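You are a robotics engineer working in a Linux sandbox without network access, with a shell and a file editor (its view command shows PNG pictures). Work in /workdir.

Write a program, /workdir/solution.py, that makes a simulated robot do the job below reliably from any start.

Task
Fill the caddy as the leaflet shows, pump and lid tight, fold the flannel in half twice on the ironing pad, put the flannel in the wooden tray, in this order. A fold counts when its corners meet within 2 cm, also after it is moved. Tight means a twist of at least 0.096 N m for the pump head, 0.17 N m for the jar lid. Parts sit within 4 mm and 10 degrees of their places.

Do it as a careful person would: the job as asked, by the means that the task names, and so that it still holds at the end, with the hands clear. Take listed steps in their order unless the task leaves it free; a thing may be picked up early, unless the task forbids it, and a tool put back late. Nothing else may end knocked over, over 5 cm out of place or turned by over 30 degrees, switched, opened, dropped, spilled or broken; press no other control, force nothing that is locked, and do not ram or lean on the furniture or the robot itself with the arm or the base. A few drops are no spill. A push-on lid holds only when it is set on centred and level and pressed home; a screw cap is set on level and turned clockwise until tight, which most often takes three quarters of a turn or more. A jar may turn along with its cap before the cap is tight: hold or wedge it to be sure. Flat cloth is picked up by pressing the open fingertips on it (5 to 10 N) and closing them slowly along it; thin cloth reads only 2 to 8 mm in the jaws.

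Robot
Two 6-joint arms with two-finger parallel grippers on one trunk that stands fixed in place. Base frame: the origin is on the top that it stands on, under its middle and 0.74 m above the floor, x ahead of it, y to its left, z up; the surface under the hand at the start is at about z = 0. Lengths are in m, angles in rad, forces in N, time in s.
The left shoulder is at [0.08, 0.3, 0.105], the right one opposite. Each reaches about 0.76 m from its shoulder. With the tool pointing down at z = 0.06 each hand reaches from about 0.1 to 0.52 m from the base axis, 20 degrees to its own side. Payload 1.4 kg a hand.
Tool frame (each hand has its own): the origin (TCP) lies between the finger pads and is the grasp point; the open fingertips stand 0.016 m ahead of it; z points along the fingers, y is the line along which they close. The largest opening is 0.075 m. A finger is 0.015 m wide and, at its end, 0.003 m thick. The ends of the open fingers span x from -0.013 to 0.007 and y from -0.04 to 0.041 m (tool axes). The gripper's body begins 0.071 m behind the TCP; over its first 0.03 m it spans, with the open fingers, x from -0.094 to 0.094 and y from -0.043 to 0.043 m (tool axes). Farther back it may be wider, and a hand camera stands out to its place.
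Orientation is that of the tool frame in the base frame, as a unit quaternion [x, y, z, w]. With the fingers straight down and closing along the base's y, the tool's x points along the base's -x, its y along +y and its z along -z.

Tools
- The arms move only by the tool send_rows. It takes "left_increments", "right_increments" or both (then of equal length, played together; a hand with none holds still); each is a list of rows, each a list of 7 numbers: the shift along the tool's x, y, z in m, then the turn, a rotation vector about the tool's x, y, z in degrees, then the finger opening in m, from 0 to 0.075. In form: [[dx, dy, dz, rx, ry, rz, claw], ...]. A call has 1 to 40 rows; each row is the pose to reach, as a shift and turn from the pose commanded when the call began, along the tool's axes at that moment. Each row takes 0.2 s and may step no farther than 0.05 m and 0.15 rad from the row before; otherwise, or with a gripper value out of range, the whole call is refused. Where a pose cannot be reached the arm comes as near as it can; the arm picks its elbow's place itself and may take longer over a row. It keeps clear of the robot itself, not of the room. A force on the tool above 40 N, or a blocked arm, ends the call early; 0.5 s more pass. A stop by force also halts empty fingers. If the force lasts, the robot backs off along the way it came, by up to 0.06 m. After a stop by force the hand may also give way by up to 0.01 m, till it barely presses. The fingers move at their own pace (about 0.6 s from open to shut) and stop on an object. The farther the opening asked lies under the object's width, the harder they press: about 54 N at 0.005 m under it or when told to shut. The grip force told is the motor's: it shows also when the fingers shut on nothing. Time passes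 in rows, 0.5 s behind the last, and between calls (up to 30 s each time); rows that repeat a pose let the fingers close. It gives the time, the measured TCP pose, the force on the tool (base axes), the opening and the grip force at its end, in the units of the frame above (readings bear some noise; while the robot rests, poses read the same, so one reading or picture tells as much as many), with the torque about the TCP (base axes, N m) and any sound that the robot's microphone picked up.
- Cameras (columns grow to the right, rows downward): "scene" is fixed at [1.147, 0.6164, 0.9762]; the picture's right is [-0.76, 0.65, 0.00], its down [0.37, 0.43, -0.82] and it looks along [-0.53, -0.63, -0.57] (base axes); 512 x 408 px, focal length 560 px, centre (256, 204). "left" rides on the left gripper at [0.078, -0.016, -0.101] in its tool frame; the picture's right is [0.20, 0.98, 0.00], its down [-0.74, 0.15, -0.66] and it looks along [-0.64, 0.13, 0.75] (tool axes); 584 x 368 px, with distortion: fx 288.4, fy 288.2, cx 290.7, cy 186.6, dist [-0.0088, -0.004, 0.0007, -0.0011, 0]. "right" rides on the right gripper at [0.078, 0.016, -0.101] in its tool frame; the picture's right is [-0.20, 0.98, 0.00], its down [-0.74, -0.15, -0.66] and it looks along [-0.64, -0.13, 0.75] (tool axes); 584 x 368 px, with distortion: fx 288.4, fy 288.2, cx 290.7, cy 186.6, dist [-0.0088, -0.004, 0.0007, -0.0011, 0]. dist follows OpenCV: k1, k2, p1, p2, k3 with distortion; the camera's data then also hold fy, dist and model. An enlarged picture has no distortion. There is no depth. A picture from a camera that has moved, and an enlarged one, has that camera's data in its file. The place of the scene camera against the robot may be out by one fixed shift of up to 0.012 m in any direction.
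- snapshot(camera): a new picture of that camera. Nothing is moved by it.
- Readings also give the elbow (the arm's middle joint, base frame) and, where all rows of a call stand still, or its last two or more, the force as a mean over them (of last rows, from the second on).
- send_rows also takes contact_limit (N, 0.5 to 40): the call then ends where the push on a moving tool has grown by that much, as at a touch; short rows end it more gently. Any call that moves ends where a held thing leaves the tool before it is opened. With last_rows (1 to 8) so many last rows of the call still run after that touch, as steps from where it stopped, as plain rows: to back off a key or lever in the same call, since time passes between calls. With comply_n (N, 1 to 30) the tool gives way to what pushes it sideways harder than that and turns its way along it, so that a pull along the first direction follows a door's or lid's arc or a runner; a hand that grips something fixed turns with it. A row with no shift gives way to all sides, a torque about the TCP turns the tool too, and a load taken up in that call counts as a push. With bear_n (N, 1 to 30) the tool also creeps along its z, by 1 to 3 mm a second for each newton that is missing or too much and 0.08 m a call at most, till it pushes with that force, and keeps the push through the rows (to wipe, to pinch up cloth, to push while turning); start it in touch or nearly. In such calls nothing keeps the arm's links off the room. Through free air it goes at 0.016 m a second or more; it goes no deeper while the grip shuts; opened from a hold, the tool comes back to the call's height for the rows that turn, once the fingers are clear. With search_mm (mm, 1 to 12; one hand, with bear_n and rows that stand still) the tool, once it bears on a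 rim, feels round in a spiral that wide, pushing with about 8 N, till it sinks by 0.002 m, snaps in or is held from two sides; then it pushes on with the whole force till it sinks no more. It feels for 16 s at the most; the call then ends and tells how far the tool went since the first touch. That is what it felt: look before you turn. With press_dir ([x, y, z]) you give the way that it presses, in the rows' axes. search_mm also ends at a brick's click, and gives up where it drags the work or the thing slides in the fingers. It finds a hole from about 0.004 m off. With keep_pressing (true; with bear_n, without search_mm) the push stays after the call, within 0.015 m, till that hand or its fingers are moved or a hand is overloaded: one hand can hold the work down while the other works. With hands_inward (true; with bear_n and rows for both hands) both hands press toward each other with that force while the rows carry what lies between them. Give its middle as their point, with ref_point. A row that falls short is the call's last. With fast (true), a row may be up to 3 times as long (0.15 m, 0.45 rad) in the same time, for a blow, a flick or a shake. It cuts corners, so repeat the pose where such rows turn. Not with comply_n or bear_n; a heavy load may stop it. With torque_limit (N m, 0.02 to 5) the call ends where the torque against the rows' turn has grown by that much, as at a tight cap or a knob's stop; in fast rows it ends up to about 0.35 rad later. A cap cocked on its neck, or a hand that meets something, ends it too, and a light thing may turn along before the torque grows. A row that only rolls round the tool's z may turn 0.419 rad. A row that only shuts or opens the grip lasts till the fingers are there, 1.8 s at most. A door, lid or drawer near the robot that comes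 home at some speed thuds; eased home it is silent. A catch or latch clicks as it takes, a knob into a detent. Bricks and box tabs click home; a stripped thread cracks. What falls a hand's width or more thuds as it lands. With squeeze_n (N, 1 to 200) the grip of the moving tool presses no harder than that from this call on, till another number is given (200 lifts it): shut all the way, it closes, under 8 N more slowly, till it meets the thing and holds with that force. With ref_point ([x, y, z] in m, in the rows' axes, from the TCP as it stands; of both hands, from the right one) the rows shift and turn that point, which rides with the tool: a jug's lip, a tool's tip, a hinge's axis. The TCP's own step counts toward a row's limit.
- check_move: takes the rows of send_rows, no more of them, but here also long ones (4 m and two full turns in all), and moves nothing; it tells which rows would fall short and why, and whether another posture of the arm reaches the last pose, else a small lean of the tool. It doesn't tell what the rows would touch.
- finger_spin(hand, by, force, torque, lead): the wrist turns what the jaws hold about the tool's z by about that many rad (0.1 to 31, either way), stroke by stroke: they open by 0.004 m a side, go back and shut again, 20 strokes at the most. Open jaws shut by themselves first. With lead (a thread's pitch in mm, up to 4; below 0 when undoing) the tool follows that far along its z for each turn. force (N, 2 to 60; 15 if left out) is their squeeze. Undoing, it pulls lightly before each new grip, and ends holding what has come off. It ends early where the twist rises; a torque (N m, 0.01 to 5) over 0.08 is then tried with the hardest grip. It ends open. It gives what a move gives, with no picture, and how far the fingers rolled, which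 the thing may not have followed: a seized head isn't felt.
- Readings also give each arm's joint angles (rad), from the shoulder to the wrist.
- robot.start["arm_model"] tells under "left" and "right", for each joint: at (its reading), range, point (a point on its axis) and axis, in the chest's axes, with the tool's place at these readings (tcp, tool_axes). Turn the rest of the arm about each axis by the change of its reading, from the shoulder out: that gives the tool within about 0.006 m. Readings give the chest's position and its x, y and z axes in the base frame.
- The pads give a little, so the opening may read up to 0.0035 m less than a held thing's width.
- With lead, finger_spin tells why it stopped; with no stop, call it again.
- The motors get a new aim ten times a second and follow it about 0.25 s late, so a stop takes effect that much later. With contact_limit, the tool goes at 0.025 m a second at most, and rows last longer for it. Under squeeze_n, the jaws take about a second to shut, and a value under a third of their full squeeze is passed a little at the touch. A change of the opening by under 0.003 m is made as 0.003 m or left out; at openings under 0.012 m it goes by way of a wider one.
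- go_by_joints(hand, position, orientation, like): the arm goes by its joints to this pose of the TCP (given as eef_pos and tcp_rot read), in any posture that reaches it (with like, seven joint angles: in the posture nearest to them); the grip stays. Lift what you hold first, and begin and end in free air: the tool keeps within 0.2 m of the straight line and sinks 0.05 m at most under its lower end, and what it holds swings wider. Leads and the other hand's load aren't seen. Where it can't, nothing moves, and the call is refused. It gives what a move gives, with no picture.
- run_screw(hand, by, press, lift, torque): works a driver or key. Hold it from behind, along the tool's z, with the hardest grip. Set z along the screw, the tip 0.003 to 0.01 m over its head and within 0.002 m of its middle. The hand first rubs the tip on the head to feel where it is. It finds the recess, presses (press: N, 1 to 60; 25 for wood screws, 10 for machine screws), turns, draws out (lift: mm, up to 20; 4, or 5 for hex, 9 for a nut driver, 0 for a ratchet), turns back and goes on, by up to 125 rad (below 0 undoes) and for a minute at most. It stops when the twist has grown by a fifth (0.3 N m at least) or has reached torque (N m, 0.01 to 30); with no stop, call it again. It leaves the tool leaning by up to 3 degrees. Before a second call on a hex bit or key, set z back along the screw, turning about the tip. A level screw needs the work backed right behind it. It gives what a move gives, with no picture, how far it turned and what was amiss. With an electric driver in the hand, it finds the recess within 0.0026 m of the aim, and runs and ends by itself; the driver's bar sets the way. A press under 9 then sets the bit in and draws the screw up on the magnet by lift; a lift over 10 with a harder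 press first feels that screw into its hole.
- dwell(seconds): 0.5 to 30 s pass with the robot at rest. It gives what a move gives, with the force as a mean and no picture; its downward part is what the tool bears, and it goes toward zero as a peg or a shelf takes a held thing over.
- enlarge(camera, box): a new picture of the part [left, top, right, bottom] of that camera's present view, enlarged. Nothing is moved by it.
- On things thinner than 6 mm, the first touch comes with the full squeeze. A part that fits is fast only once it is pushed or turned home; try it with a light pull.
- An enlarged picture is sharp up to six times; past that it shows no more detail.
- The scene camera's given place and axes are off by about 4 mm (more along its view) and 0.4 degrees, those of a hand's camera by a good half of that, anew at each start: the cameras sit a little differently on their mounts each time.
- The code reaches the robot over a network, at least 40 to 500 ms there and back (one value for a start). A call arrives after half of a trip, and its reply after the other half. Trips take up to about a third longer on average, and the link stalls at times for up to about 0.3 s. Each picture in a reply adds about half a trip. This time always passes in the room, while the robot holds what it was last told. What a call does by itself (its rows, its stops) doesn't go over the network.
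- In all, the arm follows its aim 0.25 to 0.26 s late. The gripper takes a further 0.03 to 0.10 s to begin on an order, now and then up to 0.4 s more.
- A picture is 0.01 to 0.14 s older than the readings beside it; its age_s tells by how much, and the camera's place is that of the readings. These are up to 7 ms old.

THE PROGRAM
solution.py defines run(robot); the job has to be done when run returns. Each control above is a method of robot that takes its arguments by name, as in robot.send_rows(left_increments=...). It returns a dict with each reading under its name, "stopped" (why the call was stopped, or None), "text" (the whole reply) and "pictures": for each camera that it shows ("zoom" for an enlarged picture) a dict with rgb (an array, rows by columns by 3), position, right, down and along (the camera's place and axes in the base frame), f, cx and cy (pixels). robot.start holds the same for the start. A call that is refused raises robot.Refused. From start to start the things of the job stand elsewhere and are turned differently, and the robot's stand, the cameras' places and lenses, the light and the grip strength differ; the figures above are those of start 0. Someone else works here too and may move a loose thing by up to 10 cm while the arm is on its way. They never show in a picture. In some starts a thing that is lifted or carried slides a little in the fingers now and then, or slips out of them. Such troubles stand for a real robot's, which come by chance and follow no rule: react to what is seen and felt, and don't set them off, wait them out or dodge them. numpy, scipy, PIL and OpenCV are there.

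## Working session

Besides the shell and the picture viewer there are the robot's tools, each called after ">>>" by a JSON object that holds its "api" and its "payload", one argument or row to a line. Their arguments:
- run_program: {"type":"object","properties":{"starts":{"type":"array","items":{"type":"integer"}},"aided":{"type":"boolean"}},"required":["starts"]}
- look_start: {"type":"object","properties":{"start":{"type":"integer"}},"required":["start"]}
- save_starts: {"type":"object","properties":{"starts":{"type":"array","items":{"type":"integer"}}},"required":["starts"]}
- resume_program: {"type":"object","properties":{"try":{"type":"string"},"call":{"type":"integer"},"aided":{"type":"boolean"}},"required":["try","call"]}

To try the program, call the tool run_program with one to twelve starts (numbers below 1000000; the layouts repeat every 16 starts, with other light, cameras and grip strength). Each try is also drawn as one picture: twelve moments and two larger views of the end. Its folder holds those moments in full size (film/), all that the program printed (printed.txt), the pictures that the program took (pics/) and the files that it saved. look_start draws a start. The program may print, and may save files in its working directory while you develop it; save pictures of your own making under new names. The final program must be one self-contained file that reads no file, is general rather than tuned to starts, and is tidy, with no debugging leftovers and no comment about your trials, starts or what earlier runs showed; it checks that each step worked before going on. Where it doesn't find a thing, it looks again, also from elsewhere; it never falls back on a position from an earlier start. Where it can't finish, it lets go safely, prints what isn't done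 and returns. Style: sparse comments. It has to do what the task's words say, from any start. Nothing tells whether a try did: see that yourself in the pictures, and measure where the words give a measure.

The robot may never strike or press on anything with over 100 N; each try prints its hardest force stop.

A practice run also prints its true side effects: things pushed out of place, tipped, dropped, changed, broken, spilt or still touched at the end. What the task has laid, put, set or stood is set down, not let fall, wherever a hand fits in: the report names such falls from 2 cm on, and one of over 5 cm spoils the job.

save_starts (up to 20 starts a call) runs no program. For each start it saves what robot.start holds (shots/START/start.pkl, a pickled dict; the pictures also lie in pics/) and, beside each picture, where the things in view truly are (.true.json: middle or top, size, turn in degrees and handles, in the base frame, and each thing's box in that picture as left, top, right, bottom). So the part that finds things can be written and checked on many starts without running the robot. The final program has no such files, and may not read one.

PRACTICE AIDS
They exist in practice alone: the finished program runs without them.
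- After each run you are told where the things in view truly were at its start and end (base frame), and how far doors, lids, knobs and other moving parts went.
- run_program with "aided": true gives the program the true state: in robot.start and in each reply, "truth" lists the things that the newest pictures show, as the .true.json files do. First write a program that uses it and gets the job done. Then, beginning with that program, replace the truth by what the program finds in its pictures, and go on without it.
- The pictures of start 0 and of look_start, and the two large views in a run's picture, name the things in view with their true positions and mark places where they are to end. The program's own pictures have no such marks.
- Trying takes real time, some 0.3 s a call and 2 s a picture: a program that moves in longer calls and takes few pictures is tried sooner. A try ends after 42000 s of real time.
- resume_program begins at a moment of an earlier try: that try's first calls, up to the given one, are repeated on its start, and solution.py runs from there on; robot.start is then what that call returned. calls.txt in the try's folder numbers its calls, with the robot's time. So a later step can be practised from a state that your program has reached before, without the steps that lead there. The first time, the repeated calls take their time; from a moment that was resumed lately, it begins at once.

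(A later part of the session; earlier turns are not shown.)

```bash
cd /workdir; cat src/p7_job.py
```

```text
# ---------------------------------------------------------------- the caddy

PITCHES = np.arange(0, 61, 7.5) * DEG
APPROACH = 45 * MM
GOOD_GAP = 8 * MM
Grip = namedtuple('Grip', 'merit tool way pitch side width')
# A cap sinks on its thread over that angle; the push keeps its vessel from turning along before the twist is reached.
Cap = namedtuple('Cap', 'angle sink push twist')
CAPS = {'pump': Cap(720 * DEG, 7 * MM, 22, 0.096), 'lid': Cap(540 * DEG, 5.5 * MM, 36, 0.17)}


def grip_on(height, yaw, pitch):
    """The tool, in a part's frame, with the fingertips at a height over its foot."""
    return shift(np.multiply.outer(height + 5 * np.cos(pitch) + 6 * np.sin(pitch), MM * Z)) @ aimed(yaw, pitch) @ shift(-TIP)


def lift_of(name):
    return (57 if name == 'pump' else 15) * MM


class Caddy:
    """Takes the parts to their places with one hand."""

    def __init__(self, world, eyes, arm):
        self.world, self.eyes, self.arm = world, eyes, arm

    def views(self, focus=None):
        close = self.eyes.bench() if focus is None else self.eyes.around(focus, 0.06)
        return [self.eyes.hand(self.arm), close]

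    def look(self, focus=None, pushed=None):
        return self.eyes.look(self.views(focus), pushed)

    def vantages(self):
        middle = place_of(self.world['caddy']) * [1, 1, 0]
        for x, y, z, yaw in ((0.08, 0.33, 0.18, -55), (0.06, 0.1, 0.19, -30), (0.15, 0.18, 0.19, -70), (0.05, 0, 0.18, -15)):
            poses = shift(middle + (x, y, z)) @ aimed(yaw * DEG, PITCHES)
            able = self.arm.clearance(poses, OPEN) > MARGIN
            if able.any():
                yield poses[able.argmax()]

    def survey(self):
        world, eyes, arm = self.world, self.eyes, self.arm
        eyes.find_caddy()
        for each in world.arms.values():
            eyes.find_fingers(each, View(each.reply['pictures'][each.name], each.lens))
        views = [eyes.bench(), View(arm.reply['pictures'][arm.name], arm.lens)]
        world.fit(views, world.align(views[1]))
        eyes.find_furniture(eyes.whole)
        eyes.find_parts(views[:1])
        world.fit(views + [eyes.whole])
        self.find_missing()

    def find_missing(self):
        world, eyes, arm = self.world, self.eyes, self.arm
        for pose in self.vantages():
            arm.go(pose)
            views = [eyes.bench(), eyes.hand(arm)]
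            eyes.look(views)
            eyes.forget_doubtful(views)
            whole = eyes.scene()
            eyes.find_furniture(whole, views[1])
            eyes.find_parts(views)
            eyes.find_parts(views[:1])
            eyes.look(views + [whole])
            if all(name in world.things for name in LOOSE):
                return
        raise Trouble('not found: ' + ', '.join(name for name in LOOSE if name not in world.things))

    def best_grip(self, name, poses, pitch, side, spare, lift):
        """Over a part's poses and the turns that make no difference, the grip that has most room."""
        part, period = PARTS[name], SHAPES[name].period % (2 * np.pi)
        yaws = np.arange(0, 2 * np.pi - 0.01, period or 7.5 * DEG) + (1 - side) * np.pi / 2
        tools = (poses.reshape(-1, 1, 4, 4) @ grip_on(part.grip, yaws, pitch)).reshape(-1, 4, 4)
        if name == 'pump' and self.world.parent[name] == 'block':
            tools = tools[nozzle_gap(inv(poses) @ tools) > 3 * MM]
        return self.best_of(name, tools, pitch, side, min(part.widths[side] * MM + 2 * spare, OPEN), lift)

    def best_of(self, name, tools, pitch, side, width, lift):
        allow = {name: 1, PARTS[name].base: 4 * MM}
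        room = self.arm.joints(raised(tools[:, None], np.array([0, lift])))[1].min(1)
        able = np.flatnonzero(room > 0.05)
        if not len(able):
            return Grip(-1, None, None, pitch, side, width)
        near = self.arm.clearance(raised(tools[able], 4 * MM), width, allow)
        order = np.argsort(-np.minimum(near, GOOD_GAP) - 0.1 * near - 6 * MM * np.minimum(room[able], 0.4))[:6]
        near, tools, room = near[order], tools[able[order]], room[able[order]]
        ways = unit(Z - np.array([0, 0.7, 9])[:, None] * tools[:, None, :3, 2])
        steps = shift(ways[:, :, None] * APPROACH * np.array([[0.4], [0.7], [1]])) @ tools[:, None, None]
        gaps = np.minimum(self.arm.clearance(steps, width, allow).min(-1), near[:, None])
        room = np.minimum(room, 0.4)[:, None] + 4 * np.minimum(self.arm.joints(steps)[1].min(-1) - 0.08, 0)
        merit = np.minimum(gaps, GOOD_GAP) + 0.1 * gaps + (6 * room - 3 * pitch - [0, 0.2, 0.4]) * MM
        i, j = np.unravel_index(merit.argmax(), merit.shape)
        return Grip(merit[i, j], tools[i], ways[i, j], pitch, side, width)

    def taking(self, name, poses, pitch, side):
        return self.best_grip(name, poses, pitch, side, 6 * MM, lift_of(name))

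    def leaving(self, name, poses, pitch, side):
        return self.best_grip(name, poses, pitch, side, 3.5 * MM, (PARTS[name].depth + 22) * MM)

    def seat(self, name):
        T = self.world[PARTS[name].base] @ seat_of(name)
        return upright(T)

    def plan(self, name):
        """The grip to take a part with, and the spot to set it down on first if no grip gets it home."""
        kinds = [(pitch, side) for side in range(len(PARTS[name].widths)) for pitch in PITCHES]
        takes = [self.taking(name, upright(self.world[name]), *kind) for kind in kinds]
        leaves = [self.leaving(name, self.seat(name), *kind) for kind in kinds]
        take, leave = max(zip(takes, leaves), key=lambda pair: sum(np.sort([grip.merit for grip in pair]) * (1, 0.2)))
        direct = min(take.merit, leave.merit)
        if direct < 4 * MM:
            for skew in (0, 10 * DEG, 18 * DEG):
                if skew and SHAPES[name].period == np.pi:
                    turned = upright(self.world[name]) @ turn(Z, np.array([-skew, skew]))
                    takes += [self.best_grip(name, turned, *kind, 9 * MM, 15 * MM) for kind in kinds]
                first = max(takes, key=lambda grip: grip.merit)
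                if first.merit > 6 * MM:
                    break
            merit, spot = self.spot(name, first, [grip for grip in leaves if grip.merit > max(direct + MM, 0)])
            if min(merit, first.merit) > max(direct + MM, 0):
                return first, spot
        if direct < 0:
            raise Trouble('there is no room to handle the ' + name)
        return take, None

    def spot(self, name, first, seconds):
        """A free spot among the parts where one grip can be changed for another."""
        spots = shift(RANDOM.uniform((0.08, -0.17, 0), (0.26, 0.17, 0), (2500, 3))) @ upright(self.world['caddy'])
        spots = spots @ turn(Z, RANDOM.uniform(0, np.pi, len(spots)))
        footprint = SHAPES[name].skin[::4] * [1, 1, 0] + 15 * MM * Z
        spots = spots[self.world.distance(carry(spots, footprint), {name: 1}).min(1) > 9 * MM]
        best = -1, None
        for second in seconds:
            yaws = np.pi * np.arange(2) + (1 - second.side) * np.pi / 2
            tools = raised(spots[:, None] @ grip_on(PARTS[name].grip, yaws, second.pitch), APPROACH)
            for T in spots[self.arm.joints(tools)[1].max(1) > 0.05][:30]:
                merit = second.merit + 3 * MM
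                for grip in (second, first):
                    merit = min(merit, self.taking(name, T, grip.pitch, grip.side).merit) if merit > best[0] else merit
                best = (merit, T) if merit > best[0] else best
        return best

    def grasp(self, name, grip):
        """Closes the fingers on the part, unless it turns out to stand elsewhere."""
        world, arm, part = self.world, self.arm, PARTS[name]
        hold = inv(upright(world[name])) @ grip.tool

        def tools(*away):
            return shift(np.outer(away, grip.way) * MM) @ upright(world[name]) @ hold

        def high():
            return (arm.tip - tips(tools(0)[0])) @ grip.way

        arm.claw = grip.width
        arm.go(shift(APPROACH * grip.way) @ grip.tool)
        if self.look():
            return False
        stroke = arm.stroke(tools(13)[0], grip.way)
        if not self.look(world[name]):
            for away in (1, 0, 0, 0):
                stroke(tools(away)[0])
                if abs(high()) < 2 * MM:
                    break
            if abs(high()) < 3 * MM:
                arm.jaws(0, part.squeeze)
        if not part.widths[grip.side] * MM - 5 * MM < arm.width < grip.width - 7 * MM:
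            arm.jaws(grip.width)
            self.withdraw(name)
            self.look()
            return False
        held = inv(arm.pose) @ world[name]
        skew = wrap(np.arctan2(held[1, 1], held[1, 0]), np.pi / 2) * (SHAPES[name].period == np.pi)
        held = held @ turn(Z, 0.7 * skew)
        held[1, 3] -= carry(held, part.grip * MM * Z[None])[0, 1]
        world.set(name, held, spread(1, (1, 1, 1 + abs(skew) / DEG / 2)), arm.name)
        arm.held = name
        return True

    def holding(self, T):
        """The tool poses that put the held part at T."""
        return T @ inv(self.world.value[self.arm.held])

    def bring(self, part, target):
        """Carries the held part to its target and lowers it until it rests there."""
        arm = self.arm

        def over(height):
            return self.holding(raised(target(), height * MM))

        for _ in range(3):
            arm.go(over(part.depth + 19))
            if not self.look():
                break
        if part.depth > part.rim:
            stroke = arm.stroke(over(part.depth + 9))
            self.look(target())
            stroke(over(part.depth + 6))
            arm.drive(arm.joints(paced(straight(arm.pose, over(part.rim + 14)), 8 * MM))[0] + arm.lag, True)
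        for _ in range(4):
            stroke = arm.stroke(over(part.rim + 9))
            self.look(target())
            stroke(over(part.rim + 4))
            if self.lower(part, target):
                return
            arm.glide(raised(arm.pose, 8 * MM), 4 * MM, 0)
        raise Trouble('the %s does not go into its place' % arm.held)

    def lower(self, part, target):
        """Presses the held part down; where it stays on the rim, rolls it round there until it drops in."""
        world, arm = self.world, self.arm

        def height():
            return (inv(target()) @ world[arm.held])[2, 3] / MM

        def press(T, forces, lag=0):
            path = raised(T, np.linspace(0, min(target()[2, 3] - T[2, 3], 0), len(forces)))
            arm.bear(self.holding(path), place_of(target()), down(forces), lag)

        press(raised(target(), (part.rim + 2) * MM), (0, 0.5, 1, 2, 3, 3), arm.lag)
        for lean in (7, 9, 5, None):
            if not part.rim or height() < part.rim - min(0.55 * part.rim, 3.5):
                press(upright(world[arm.held]), (3, 4, 4, 4, 2, 0))
                self.look(target(), 'caddy')
                if height() < 2.8 and tilt_of(world[arm.held]) < 5 * DEG:
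                    return True
            if not (part.rim and lean):
                return False
            self.stir(part, target, lean * DEG)
            self.look(target(), 'caddy')

    def tipped(self, part, target, ways, leans):
        """The tool poses that tip the held part toward these ways on the rim, as far as there is room."""
        arm, T = self.arm, raised(target(), part.rim * MM)
        shares = np.linspace(0, 1, 5)[:, None, None]

        def poses(turns):
            return self.holding(shift(place_of(T)) @ small(np.concatenate([0 * turns, turns], -1)) @ turn(Z, yaw_of(T)))

        turns = np.cross(Z, ways) * leans[:, None]
        gaps = arm.clearance(raised(poses(shares * turns), 4 * MM), arm.width, {part.base: 1})
        share = (np.cumprod(gaps > min(gaps[0, 0] - MM, 2 * MM), 0).sum(0) - 1) / 4
        share = (share + 0.25 * abs(np.subtract.outer(np.arange(len(share)), np.arange(len(share))))).min(1)
        return poses(share[:, None] * turns)

    def stir(self, part, target, lean):
        """Rolls the held part round on the rim and pushes it toward its low side, which catches in the opening."""
        ways = turn(Z, RANDOM.uniform(0, 7) + 0.4 * np.arange(34))[:, :3, 0]
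        size = np.interp(np.arange(34), (-1, 3, 20, 31), (0, 1, 1, 0))
        forces = 2.2 * np.sqrt(size)[:, None] * ways + down([4.5] * 32 + [3, 1])
        self.arm.bear(raised(self.tipped(part, target, ways, lean * size), -2 * MM), place_of(target()) + part.rim * MM * Z, forces)

    def release(self, grip, T, base):
        """Lets go of the part, which now stands at T, and draws the hand back."""
        name, self.arm.held = self.arm.held, None
        self.arm.jaws(grip.width)
        self.world.put(name, T, spread((1, 1, 0.5), (0.5, 0.5, 2)) if base else spread((2, 2, 0.03), (0.02, 0.02, 3)), base)
        self.withdraw(name)

    def withdraw(self, name):
        T = self.arm.pose
        way = self.best_of(name, T[None], 0, 0, self.arm.width, 0).way
        move({self.arm: [shift(APPROACH * (-T[:3, 2] if way is None else way)) @ T]}, 10 * MM)

    def twist(self, angle, push):
        """Turns the held cap clockwise while bearing down on it; tells the twist that it took, or None if stopped."""
        world, arm = self.world, self.arm
        cap = world[arm.held]
        axis = shift(place_of(self.seat(arm.held)) * [1, 1, 0] + cap[2, 3] * Z) @ turn(Z, yaw_of(cap))
        ramp = np.linspace(0, 1, 4 + int(push / 4))[1:]
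        path = paced(self.holding(axis @ turn(Z, np.linspace(0, -angle, 200))), angle=0.085)
        start = self.holding(cap @ small(np.outer(ramp, between(cap, axis))))
        point = place_of(axis) + (PARTS[arm.held].grip + 8) * MM * Z
        if not arm.bear(np.vstack([start, path]), point, down(push * np.r_[ramp, np.ones(len(path))])):
            return None
        twist = arm.reply[arm.name + '_torque'][2]
        arm.bear(path[[-1] * len(ramp)], point, down(push * (1 - ramp)))
        return twist

    def screw(self, name, angle, grip):
        """Turns the held cap stroke by stroke till it is tight; the pump then turns its bottle till the nozzle points ahead."""
        world, cap = self.world, CAPS[name]
        turned, best, push, tight = 0, 0, cap.push, False

        def askew():
            return (yaw_of(inv(world['caddy']) @ world[name]) + 6 * DEG) % (2 * np.pi) - 6 * DEG if name == 'pump' else 0

        for _ in range(30):
            if self.arm.held:
                angle = min(angle, askew()) if tight else angle
                firm = not tight and turned + angle > 0.9 * cap.angle and angle > 50 * DEG
                twist = self.twist(angle, push if firm else 8)
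                world.loosen('caddy', spread((1, 1, 0), (0, 0, 0.4)))
                if twist is None:
                    push *= 0.9
                else:
                    turned += angle
                    if firm and turned > cap.angle:
                        best = max(best, twist)
                        tight = turned > 1.1 * cap.angle + 60 * DEG and best > cap.twist + 0.04
                T = raised(self.seat(name), -cap.sink * min(turned / cap.angle, 1))
                self.release(grip, shift(place_of(T)) @ turn(Z, yaw_of(world[name])), PARTS[name].base)
                if name == 'pump' and turned > cap.angle:
                    move({self.arm: [raised(self.arm.pose, 30 * MM)]})
                    self.eyes.find_nozzle(self.views(T))
                if tight and askew() < 6 * DEG:
                    return
            angle, grip = self.sweep(name, PITCHES[1:7])
            if angle < 20 * DEG:
                angle, grip = self.sweep(name, PITCHES[1:], give=2.5 * MM)
            with suppress(Trouble):
                if grip and self.grasp(name, grip):
                    continue
            self.look(world[name])
        raise Trouble('the %s does not get tight' % name)

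    def sweep(self, name, pitches, gripped=False, give=0):
        """The grip on a seated cap from which the hand can turn it farthest, and how far."""
        T, yaws = shift(place_of(self.seat(name))), np.arange(-180, 180, 5) * DEG
        width, best = (70 if name == 'pump' else 62) * MM, (0, None)
        for pitch in pitches:
            tools = T @ grip_on(PARTS[name].grip, yaws, pitch)
            gap = self.arm.clearance(tools, width, {name: 1, PARTS[name].base: 4 * MM})
            clear = (gap > 5 * MM - give) & (self.arm.joints(raised(tools, 4 * MM))[1] > 0.06)
            free = nozzle_gap(inv(self.world[name]) @ tools) > 3 * MM - give if name == 'pump' and not gripped else clear
            lift = (PARTS[name].depth + 22) * MM if gripped else 0
            for i in sorted(np.flatnonzero(clear & free), key=lambda i: -np.argmin(clear[i::-1])):
                angle = 5 * DEG * (np.argmin(clear[i::-1]) - 1)
                grip = self.best_of(name, tools[i:i + 1], pitch, 0, width, lift) if angle > best[0] else None
                if grip and grip.merit > 4 * MM - give:
                    best = angle, grip
        return best

    def facing(self, name, place, grip):
        """The target for the held part, turned about its axis to suit the grip."""
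        spin = yaw_of(inv(place()) @ grip.tool @ self.world.value[name])
        spin -= wrap(spin, np.pi) * (SHAPES[name].period == np.pi)
        return lambda: place() @ turn(Z, spin)

    def set_down(self, name, take, spot):
        """Puts the held part on a free spot of the table, or the pump back into its block."""
        leave = self.leaving(name, spot, take.pitch, take.side)
        leave = take if leave.tool is None else leave
        target = self.facing(name, lambda: spot, leave)
        self.bring(PARTS[name]._replace(depth=50 * (name == 'pump'), rim=0), target)
        self.release(leave, target(), 'block' if name == 'pump' else None)

    def put_in(self, name, take):
        """Puts the held part in its place; tells whether it is seen to sit there."""
        part = PARTS[name]
        angle, leave = self.sweep(name, [take.pitch], True) if name in CAPS else (0, None)
        leave = leave or self.leaving(name, self.seat(name), take.pitch, take.side)
        target = self.facing(name, lambda: self.seat(name), leave)
        try:
            self.bring(part, target)
        except Trouble:
            if name == 'pump' and norm(place_of(inv(target()) @ self.world[name])) < 40 * MM:
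                self.release(leave, self.world[name], part.base)
            raise
        if name in CAPS:
            self.screw(name, angle, leave)
        else:
            self.release(leave, target(), part.base)
        self.look(target())
        off = inv(target()) @ self.world[name]
        if name not in CAPS and (norm(place_of(off)) > 3.3 * MM or tilt_of(off) > 7 * DEG):
            return False
        level = shift(place_of(off) * [1, 1, name in CAPS]) @ turn(Z, yaw_of(off))
        self.world.put(name, target() @ level, spread((0.7, 0.7, 0.15), (0.2, 0.2, 2)), part.base)
        return True

    def find_lost(self, name):
        """Looks for a part that has left the hand, in its place if it was near that, else on the table."""
        world, arm = self.world, self.arm
        arm.held, seat = None, self.seat(name)
        near = norm(place_of(world[name]) - place_of(seat)) < 30 * MM
        world.put(name, shift(place_of(seat)) @ turn(Z, yaw_of(world[name])), spread(2, 3), PARTS[name].base)
        arm.jaws(min(PARTS[name].widths[0] * MM + 8 * MM, OPEN))
        move({arm: [raised(arm.pose, 0.05)]})
        arm.jaws(OPEN)
        views = self.views(seat)
        self.eyes.look(views)
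        if not near or self.eyes.agreement(views, [name])[0] < 0.55:
            world.forget(name)
            self.find_missing()

    def give_up(self):
        """Lowers a part that is still in the hand till it stands on something, and lets it go."""
        arm, name = self.arm, self.arm.held
        if name:
            arm.held, T = None, self.world[name]
            heights = np.linspace(0, -T[2, 3], 4 + int(T[2, 3] / (8 * MM)))
            arm.drive(arm.joints(raised(arm.pose, heights))[0], True)
            self.world.put(name, self.world[name], spread(3, 5))
            arm.jaws(min(arm.width + 8 * MM, OPEN))
            self.withdraw(name)

    def install(self, name):
        """Takes a part to its place, by way of a free spot where the grip has to be changed."""
        world, arm, reason = self.world, self.arm, 'the %s does not stay in its place' % name
        origin = upright(world[name])
        for _ in range(8):
            try:
                take, spot = self.plan(name)
                if not self.grasp(name, take):
                    continue
                if name == 'pump' or world[name][2, 3] < 3 * MM:
                    origin = shift(place_of(world[name]) * [1, 1, name == 'pump']) @ turn(Z, yaw_of(world[name]))
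                arm.glide(raised(arm.pose, lift_of(name)), 15 * MM)
                if spot is not None:
                    self.set_down(name, take, spot)
                    self.look(spot)
                elif self.put_in(name, take):
                    return
            except Trouble as error:
                reason = str(error)
                if isinstance(error, Slip):
                    self.find_lost(name)
                elif name in CAPS and world.parent[name] == PARTS[name].base:
                    break
                elif arm.held:
                    self.set_down(name, take, origin)
                self.look()
        raise Trouble(reason)


def nozzle_gap(tools):
    """How far fingers that hold the pump's collar, at these poses in its frame, keep off its nozzle."""
    P = carry(inv(tools), np.linspace(12, 28, 5)[:, None] * MM * X + 35.5 * MM * Z) / MM
    P[..., 1] = abs(P[..., 1]) - 15.3
    return np.min([convex(piece)(P) for piece in FINGER], axis=(0, 2)) * MM - 3 * MM
```

```bash
cd /workdir; cat src/p5_arm.py src/p9_run.py
```

```text
# ---------------------------------------------------------------- the arms

FINGER_SKIN = np.vstack([skin(piece, step) for piece, step in zip(FINGER, (4, 8, 16))])
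FINGER_SLACK = np.interp(FINGER_SKIN[:, 2], (-0.06, 0), (3 * MM, 0))
LINK_SKINS = [(joint, skin(piece, 28)) for joint, piece in LINKS[2:]]
TIP = np.array([-1, 0, 11]) * MM
END = np.array([-1, 0, 16]) * MM
OPEN = 0.075
MARGIN = 10 * MM
LENS_DOUBT = spread((2, 2, 3.5), 0.25)


class Arm:
    """Kinematics with the learnt errors of the readings, and moves given as true tool poses."""

    AXES = (Z, Y, Y, Y, X, Z)
    STIFFNESS = np.array([80, 80, 80, 10, 10, 10])

    def __init__(self, robot, name, world):
        self.robot, self.name, self.world, self.lens = robot, name, world, name + ' lens'
        self.claw, self.gripping, self.held, self.q = OPEN, False, None, None
        self.measure(robot.start['arm_model'][name], np.array(robot.start['chest position']))
        side = 1 if name == 'right' else -1
        self.body = [np.array(piece) * MM for piece in hand_pieces(side)]
        self.body_skin = np.vstack([skin(piece, 14) for piece in hand_pieces(side)])
        world.arms[name] = self
        world.set(name + ' base', turn(Y, -1.2 * DEG), spread((8, 6, 5), (0.4, 0.3, 0.4)))
        world.set(name + ' offsets', np.zeros(6), np.diag((np.array([0.8, 0.8, 1.8, 2.5, 2.5, 2.8]) * DEG) ** 2))
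        world.set(name + ' sag', np.array([0, 0.07, 0, 0.5, 0.08, 0]) * DEG,
                  np.diag((np.array([0.01, 0.03, 0.1, 0.2, 0.15, 0.01]) * DEG) ** 2))
        world.set(name + ' play', np.eye(4), spread(0.6, 0.12))
        self.take(robot.start)
        self.command = self.reading
        self.mount = inv(self.reading) @ lens_pose(robot.start['pictures'][name])
        world.set(self.lens, self.mount, LENS_DOUBT, name)

    def measure(self, model, chest):
        used = [0, 1, 3, 4, 5, 6]
        point, axis = np.array(model['point'])[used] + chest, np.array(model['axis'])[used]
        tool = frame(Rotation.from_matrix(np.array(model['tool_axes']).T), np.array(model['tcp']) + chest)
        self.foot = np.r_[point[0, :2], point[1, 2]]
        self.lengths = (norm(point[1] - self.foot), norm(point[2] - point[1]), norm(point[3] - point[2]),
                        norm(np.cross(point[4] - point[3], axis[4])))
        self.wrist = carry(inv(tool), point[4:5] + axis[4] * ((point[3] - point[4]) @ axis[4]))[0] * [1, 0, 1]
        q = self.solve(tool)
        sign = np.sign([F[:3, :3] @ a @ b for F, a, b in zip(self.frames(q), self.AXES, axis)])
        reach = np.array(model['range'])[used] - np.array(model['at'])[used, None]
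        self.limits = np.sort(q[:, None] + sign[:, None] * reach)
        self.limits[2, 0] = 0.12

    def frames(self, q):
        out, upper, fore, link = self.lengths
        steps = self.foot, out * X, upper * Z, fore * Z, link * Z, 0 * Z
        T, frames = np.eye(4), []
        for step, axis, angle in zip(steps, self.AXES, np.moveaxis(q, -1, 0)):
            T = T @ shift(step) @ turn(axis, angle)
            frames.append(T)
        return frames + [T @ shift(-self.wrist)]

    def solve(self, T):
        out, upper, fore, link = self.lengths
        W = place_of(T @ shift(self.wrist)) - self.foot
        bearing = np.arctan2(W[..., 1], W[..., 0])
        R = turn(Z, -bearing) @ T
        lean = np.arctan2(R[..., 0, 2], R[..., 2, 2]) % (2 * np.pi)
        r = np.hypot(W[..., 0], W[..., 1]) - out - link * np.sin(lean)
        h = W[..., 2] - link * np.cos(lean)
        elbow = np.arccos(np.clip((r * r + h * h - upper ** 2 - fore ** 2) / (2 * upper * fore), -1, 1))
        shoulder = np.arctan2(r, h) - np.arctan2(fore * np.sin(elbow), upper + fore * np.cos(elbow))
        return np.stack([bearing, shoulder, elbow, lean - shoulder - elbow, -np.arcsin(np.clip(R[..., 1, 2], -1, 1)),
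                         np.arctan2(R[..., 1, 0], R[..., 1, 1])], -1)

    @staticmethod
    def load(q):
        """Rough torque of the arm's weight at each joint."""
        a, b, c = np.moveaxis(np.cumsum(q[..., 1:4], -1), -1, 0)
        wrist = np.sin(c) * (1.1 + 0.55 * np.cos(q[..., 4]))
        elbow = wrist + 5.1 * np.sin(b)
        return np.stack([0 * a, elbow + 8.3 * np.sin(a), elbow, wrist, -0.55 * np.cos(c) * np.sin(q[..., 4]), 0 * a], -1)

    def bend(self, q):
        return self.world.value[self.name + ' offsets'] + self.world.value[self.name + ' sag'] * self.load(q)

    def true_frames(self, q):
        return [self.world.value[self.name + ' base'] @ F for F in self.frames(q + self.bend(q))]

    def locate(self):
        value, slot = self.world.value, self.world.slot
        frames = self.true_frames(self.q)
        T = frames[-1] @ value[self.name + ' play']
        screws = np.array([adjoint(F)[:, 3:] @ axis for F, axis in zip(frames, self.AXES)]).T
        J = np.zeros((6, len(self.world.cov)))
        for part, block in (('base', adjoint(value[self.name + ' base'])), ('offsets', screws),
                            ('sag', screws * self.load(self.q)), ('play', adjoint(T))):
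            J[:, slot[self.name + ' ' + part]] = block
        return T, J

    @property
    def pose(self):
        return self.locate()[0]

    @property
    def tip(self):
        return tips(self.pose)

    @property
    def halted(self):
        return self.reply['stopped'] or 'out of reach' in self.reply['text'] and 'out of reach'

    def tool(self, q):
        return self.true_frames(q)[-1] @ self.world.value[self.name + ' play']

    def joints(self, T):
        """The joint readings that put the tool truly at T, and how far they keep from their limits."""
        value = self.world.value
        true = self.solve(inv(value[self.name + ' base']) @ T @ inv(value[self.name + ' play']))
        q = true - self.bend(true - self.bend(true))
        room = np.minimum(q - self.limits[:, 0], self.limits[:, 1] - q).min(-1)
        return q, np.minimum(room, true[..., 2] - self.limits[2, 0])

    @staticmethod
    def fingers(T, width):
        return [T @ np.diag([1, side, 1, 1]) @ shift(width / 2 * Y) for side in (1, -1)]

    def pieces(self, own=False):
        T = self.pose
        pieces = [carry(F, np.array(piece) * MM) for F in self.fingers(T, self.width) for piece in FINGER]
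        if own:
            return pieces + [carry(T, self.body[0])]
        frames = self.true_frames(self.q)
        return pieces + [carry(T, piece) for piece in self.body] + [carry(frames[j], piece * MM) for j, piece in LINKS]

    def take(self, reply):
        self.reply = reply
        self.width = reply[self.name + '_gripper_width']
        self.read(frame(Rotation.from_quat(reply[self.name + '_tcp_rot']), reply[self.name + '_eef_pos']))

    def read(self, reading):
        self.reading, q = reading, self.solve(reading)
        if self.q is not None:
            moved = np.minimum(abs(q - self.q).max() / 0.3, 1)
            self.world.loosen(self.name + ' play', moved * spread(0.5, 0.1))
        self.q = q

    def clearance(self, T, width, allow=None, load=None):
        """For each tool pose, the gap between the arm and all things; below zero where it can't reach."""
        poses = T.reshape(-1, 4, 4)
        q, room = self.joints(poses)
        gap, able = np.minimum(room, 0) - FAR, np.flatnonzero(room > 0.02)
        hand = [carry(F, FINGER_SKIN) for F in self.fingers(np.eye(4), width)] + [self.body_skin]
        slack = [FINGER_SLACK, FINGER_SLACK, np.full(len(self.body_skin), 4 * MM)]
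        if load is not None:
            hand, slack = hand + [load], slack + [np.zeros(len(load))]
        slack = np.concatenate(slack + [np.full(len(points), 8 * MM) for _, points in LINK_SKINS])
        for first in range(0, len(able), 300):
            some = able[first:first + 300]
            frames = self.true_frames(q[some])
            P = [carry(poses[some], np.vstack(hand))] + [carry(frames[j], points) for j, points in LINK_SKINS]
            gap[some] = (self.world.distance(np.concatenate(P, 1), allow or {}, self) - slack).min(1)
        return gap.reshape(T.shape[:-2])

    def sweep(self, a, b, shares):
        return self.tool(a + np.outer(shares, b - a))

    def within_reach(self, path):
        """The path with the hand swung out about its fingertips as far as the joints need it."""
        def swung(angles):
            axes = unit(np.cross(tips(path) - self.foot, Z)) * angles[..., None]
            return posed(small(np.concatenate([0 * axes, axes], -1)) @ path, tips(path))

        angles = np.arange(0, 52, 2)[:, None] * DEG + np.zeros(len(path))
        need = angles[(np.minimum(self.joints(swung(angles))[1], 0.2) - 0.02 * angles).argmax(0), 0]
        gone = np.r_[0, np.cumsum(norm(np.diff(tips(path), axis=0), axis=1))]
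        return swung((need - 4 * abs(gone[:, None] - gone)).max(1))

    def route(self, goal):
        """A clear way to the goal: the shortest through a random road map, checked edge by edge."""
        load = carry(self.world.value[self.held], SHAPES[self.held].skin) if self.held else None
        width = self.width if self.gripping else max(self.width, self.claw)
        ends = np.array([self.pose, goal])
        marks = np.array([[0, 0, 0.016], [0.09, 0, -0.11], [-0.09, 0, -0.08]])
        least = np.clip(self.clearance(ends, width, load=load), -FAR, MARGIN) - MM

        def lacks(T):
            away = norm(carry(T, marks)[:, None] - carry(ends, marks), axis=-1).max(-1)
            need = np.minimum((least + 0.15 * away).min(1), MARGIN)
            free = self.clearance(T, width, load=load)
            return (np.where(free > -FAR, free, np.where(away.min(1) < 0.02, FAR, -1)) < need)

        def steps(a, b):
            T = carry(self.sweep(a, b, np.linspace(0, 1, 9)), marks)
            return int(norm(np.diff(T, axis=0), axis=-1).max(1).sum() / (12 * MM)) + 2

        nodes, verdicts = np.array([self.q, self.joints(goal)[0]]), {}
        for count in (0, 60, 200, 500):
            share = RANDOM.uniform(-0.3, 1.3, (count, 1)).clip(0, 1)
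            q = RANDOM.uniform(0.2, 1, (count, 1)) * RANDOM.normal(0, (0.2, 0.15, 0.2, 0.25, 0.15, 0.5), (count, 6))
            q[:, 1] -= RANDOM.uniform(0.1, 0.5, count)
            if not count:
                share, q = np.repeat([[0], [0.5], [1]], 4, 0), np.outer(np.tile([0.1, 0.2, 0.3, 0.42], 3), -np.eye(6)[1])
            q = np.clip(q + nodes[0] + share * (nodes[1] - nodes[0]), self.limits[:, 0] + 0.1, self.limits[:, 1] - 0.1)
            T = self.true_frames(q)[-1]
            level = tilt_of(T @ self.world.value[self.held]) < 30 * DEG if self.held else True
            nodes = np.vstack([nodes, q[level & ~lacks(T)]])
            cost = norm((nodes[:, None] - nodes) * [2, 2, 1.5, 1, 1, 0.7], axis=-1)
            cost = (cost + 0.15 * cost ** 2 + 0.25) * (1 - np.eye(len(nodes)))
            for (a, b), clear in verdicts.items():
                cost[a, b] = cost[b, a] = cost[a, b] * clear
            for _ in range(60):
                length, before = dijkstra(cost, indices=1, return_predecessors=True)
                if np.isinf(length[0]):
                    break
                way = [0]
                while way[-1] != 1:
                    way.append(before[way[-1]])
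                for a, b in zip(way, way[1:]):
                    if (a, b) not in verdicts:
                        shares = np.linspace(0, 1, steps(nodes[a], nodes[b]) + 1)[1:-1]
                        verdicts[a, b] = not lacks(self.sweep(nodes[a], nodes[b], shares)).any()
                    if not verdicts[a, b]:
                        cost[a, b] = cost[b, a] = 0
                        break
                else:
                    return np.vstack([paced(self.sweep(nodes[a], nodes[b], np.linspace(0, 1, 300)))
                                      for a, b in zip(way, way[1:])])
        raise Trouble('the %s hand finds no clear way' % self.name)

    @property
    def lag(self):
        """How far friction holds the joints back from their aims."""
        return np.clip(self.solve(self.command) - self.q, -DEG, DEG)

    def trust(self, share):
        """Rows count from the last command, which is not told; takes it to lie that much nearer to the reading."""
        self.command = self.command @ small(share * between(self.command, self.reading))

    def rows(self, aims):
        steps = between(self.command, self.frames(aims)[-1])
        return np.c_[steps[:, :3], steps[:, 3:] / DEG, np.full(len(steps), self.claw)].tolist()

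    def moved(self, rows, reply, loaded=False):
        self.take(reply)
        self.command = self.command @ small(np.array(rows[-1][:6]) * ([1] * 3 + [DEG] * 3))
        lag = between(self.command, self.reading)
        if self.halted or not loaded and (norm(lag[:3]) > 7 * MM or norm(lag[3:]) > 2 * DEG):
            self.command = self.reading
        if self.held and (self.width < 0.02 or 'left the tool' in (reply['stopped'] or '')):
            raise Slip('the %s slipped out of the hand' % self.held)

    def send(self, rows, loaded=False, **options):
        self.moved(rows, order(self.robot, {self: rows}, **options), loaded)
        if 'bear_n' in options:
            self.command = self.reading
        return not self.halted

    def drive(self, aims, loaded=False):
        """Sends joint aims as rows, with more between them where a step is too long; tells whether all of them ran."""
        aims = np.vstack([self.solve(self.command), aims])
        counts = lengths(self.frames(aims)[-1], 0.045, 0.135).astype(int) + 1
        aims = np.vstack([np.linspace(a, b, count + 1)[1:] for a, b, count in zip(aims, aims[1:], counts)])
        return all(self.send(self.rows(aims[i:i + 40]), loaded) for i in range(0, len(aims), 40))

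    def follow(self, path, trust=0.3):
        self.trust(trust)
        return self.drive(self.joints(path)[0])

    def go(self, goal):
        for _ in range(3):
            if self.follow(self.route(goal)) or self.miss(goal) < 6 * MM:
                return
            if 'force' in self.halted:
                break
        raise Trouble('the %s hand was stopped on its way: %s' % (self.name, self.halted))

    def glide(self, goal, step=0.03, trust=0.3):
        return self.follow(paced(straight(self.pose, goal), step), trust)

    def settle(self, goal, point=TIP, within=0.5 * MM, tries=6):
        """Creeps up on a pose against the joints' friction, till a point of the tool is there."""
        for _ in range(tries):
            if self.miss(goal, point) < within and norm(between(self.pose, goal)[3:]) < DEG:
                return
            self.glide(goal, trust=0.8)

    def stroke(self, goal, way=Z):
        """Plans a short stroke down a way to a pose, in which every joint slides and so lags by the same each time."""
        top = shift(16 * MM * way) @ goal
        tops = posed(small(RANDOM.uniform(-3, 3, (200, 6)) * np.repeat((0, DEG), 3)) @ top, tips(top))
        q, (backs, room) = self.joints(goal)[0], self.joints(tops)
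        merit = ((backs - q) * np.sign(self.joints(top)[0] - q)).min(1) + np.minimum(room - 0.03, 0)
        beyond = np.outer((0.6, 1, 1, 0.6, 0.25, 0), backs[merit.argmax()] - q)
        self.drive(q + beyond, True)
        return lambda goal: self.drive(self.joints(goal)[0] + beyond + self.lag, True)

    def miss(self, goal, point=TIP):
        return norm((carry(goal, point[None]) - carry(self.pose, point[None])) * [1, 1, 0.5])

    def levers(self, q, point):
        """How a point of the tool shifts and turns with each joint."""
        frames = np.stack(self.true_frames(q)[:6], -3)
        axes = (frames[..., :3, :3] @ np.array(self.AXES)[..., None])[..., 0]
        return np.concatenate([np.cross(axes, point - place_of(frames)), axes], -1)

    def pressing(self, path, point, forces):
        """The joint aims that follow the path and press on a point with these forces, each soft joint beyond its place."""
        q = self.joints(path)[0]
        beyond = (self.levers(q, point)[..., :3] * forces[:, None]).sum(-1) / self.STIFFNESS
        return q + beyond / np.maximum(abs(beyond).max(1, keepdims=True) / 0.34, 1)

    def bear(self, path, point, forces, lag=0):
        return self.drive(self.pressing(path, point, forces) + lag, True)

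    def jaws(self, claw, squeeze=None):
        self.claw, self.gripping = float(min(claw, OPEN)), squeeze is not None
        self.send([[0] * 6 + [self.claw]] * 2, **({'squeeze_n': squeeze} if squeeze else {}))


def straight(A, B):
    return A @ small(np.outer(np.linspace(0, 1, 200), between(A, B)))


def lengths(poses, step, angle):
    """From pose to pose, how many rows of that size it takes."""
    moves = between(poses[:-1], poses[1:])
    return np.maximum(norm(moves[:, :3], axis=1) / step, norm(moves[:, 3:], axis=1) / angle)


def paced(poses, step=0.035, angle=0.115):
    """Rows out of a dense run of poses, easing in and out."""
    gone = np.r_[0, np.cumsum(lengths(poses, step, angle))]
    n = int(gone[-1]) + 1 + (gone[-1] > 0.3) + (gone[-1] > 1)
    pace = np.minimum(np.minimum(np.arange(1, n + 1), np.arange(n, 0, -1)) / 2, 1)
    index = np.searchsorted(gone, gone[-1] * np.cumsum(pace)[:-1] / pace.sum())
    return poses[np.r_[index, -1]]


def tips(T):
    return carry(T, END[None])[..., 0, :]


def posed(T, tip):
    return shift(tip - tips(T)) @ T


def leaned(T, toward, degrees):
    return posed(turn(np.cross(toward, Z), degrees * DEG) @ T, tips(T))


def through(poses):
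    """A dense path on which the fingertips go straight from pose to pose."""
    shares = np.linspace(0, 1, 31)[1:, None]
    return np.vstack([posed(A @ small(shares * between(A, B)), tips(A) + shares * (tips(B) - tips(A)))
                      for A, B in zip(poses, poses[1:])])


def move(ways, step=12 * MM, trust=0.3):
    """Moves the hands together, each through as many poses of its own; tells whether they got there."""
    joints = {arm: np.vstack([arm.q, arm.joints(arm.within_reach(through([arm.pose, *way])))[0]]) for arm, way in ways.items()}
    gone = np.r_[0, np.cumsum(np.max([lengths(arm.tool(q), step, 0.085) for arm, q in joints.items()], 0))]
    marks = np.linspace(0, gone[-1], int(gone[-1]) + 2)[1:]
    for arm in ways:
        arm.trust(trust)
    return all(play({arm: np.transpose([np.interp(marks[i:i + 40], gone, angle) for angle in q.T]) for arm, q in joints.items()})
               for i in range(0, len(marks), 40))


def play(aims):
    rows = {arm: arm.rows(aims[arm]) for arm in aims}
    reply = order(next(iter(rows)).robot, rows)
    for arm in rows:
        arm.moved(rows[arm], reply)
    return not arm.halted


def order(robot, rows, **options):
    try:
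        return robot.send_rows(**{arm.name + '_increments': rows[arm] for arm in rows}, **options)
    except robot.Refused as error:
        for arm in rows:
            arm.command = arm.reading
        raise Trouble('a move was refused: %s' % error) from None


def run(robot):
    world = Map()
    eyes = Eyes(robot, world)
    right, left = Arm(robot, 'right', world), Arm(robot, 'left', world)
    caddy, flannel = Caddy(world, eyes, right), Flannel(world, eyes, right, left)
    undone = []

    def attempt(what, step, *args):
        try:
            step(*args)
            return True
        except Trouble as error:
            undone.append(what)
            print('Not done: %s (%s).' % (what, error))
            with suppress(Trouble):
                caddy.give_up()
                flannel.give_up()

    if attempt('the whole job', caddy.survey):
        for name, part in PARTS.items():
            if 'the ' + part.base in undone:
                undone.append('the ' + name)
                print('Not done: the %s (its base is missing).' % name)
            else:
                attempt('the ' + name, caddy.install, name)
        attempt('the flannel', flannel.finish)
    attempt('clearing the hands', flannel.stand_clear)
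```

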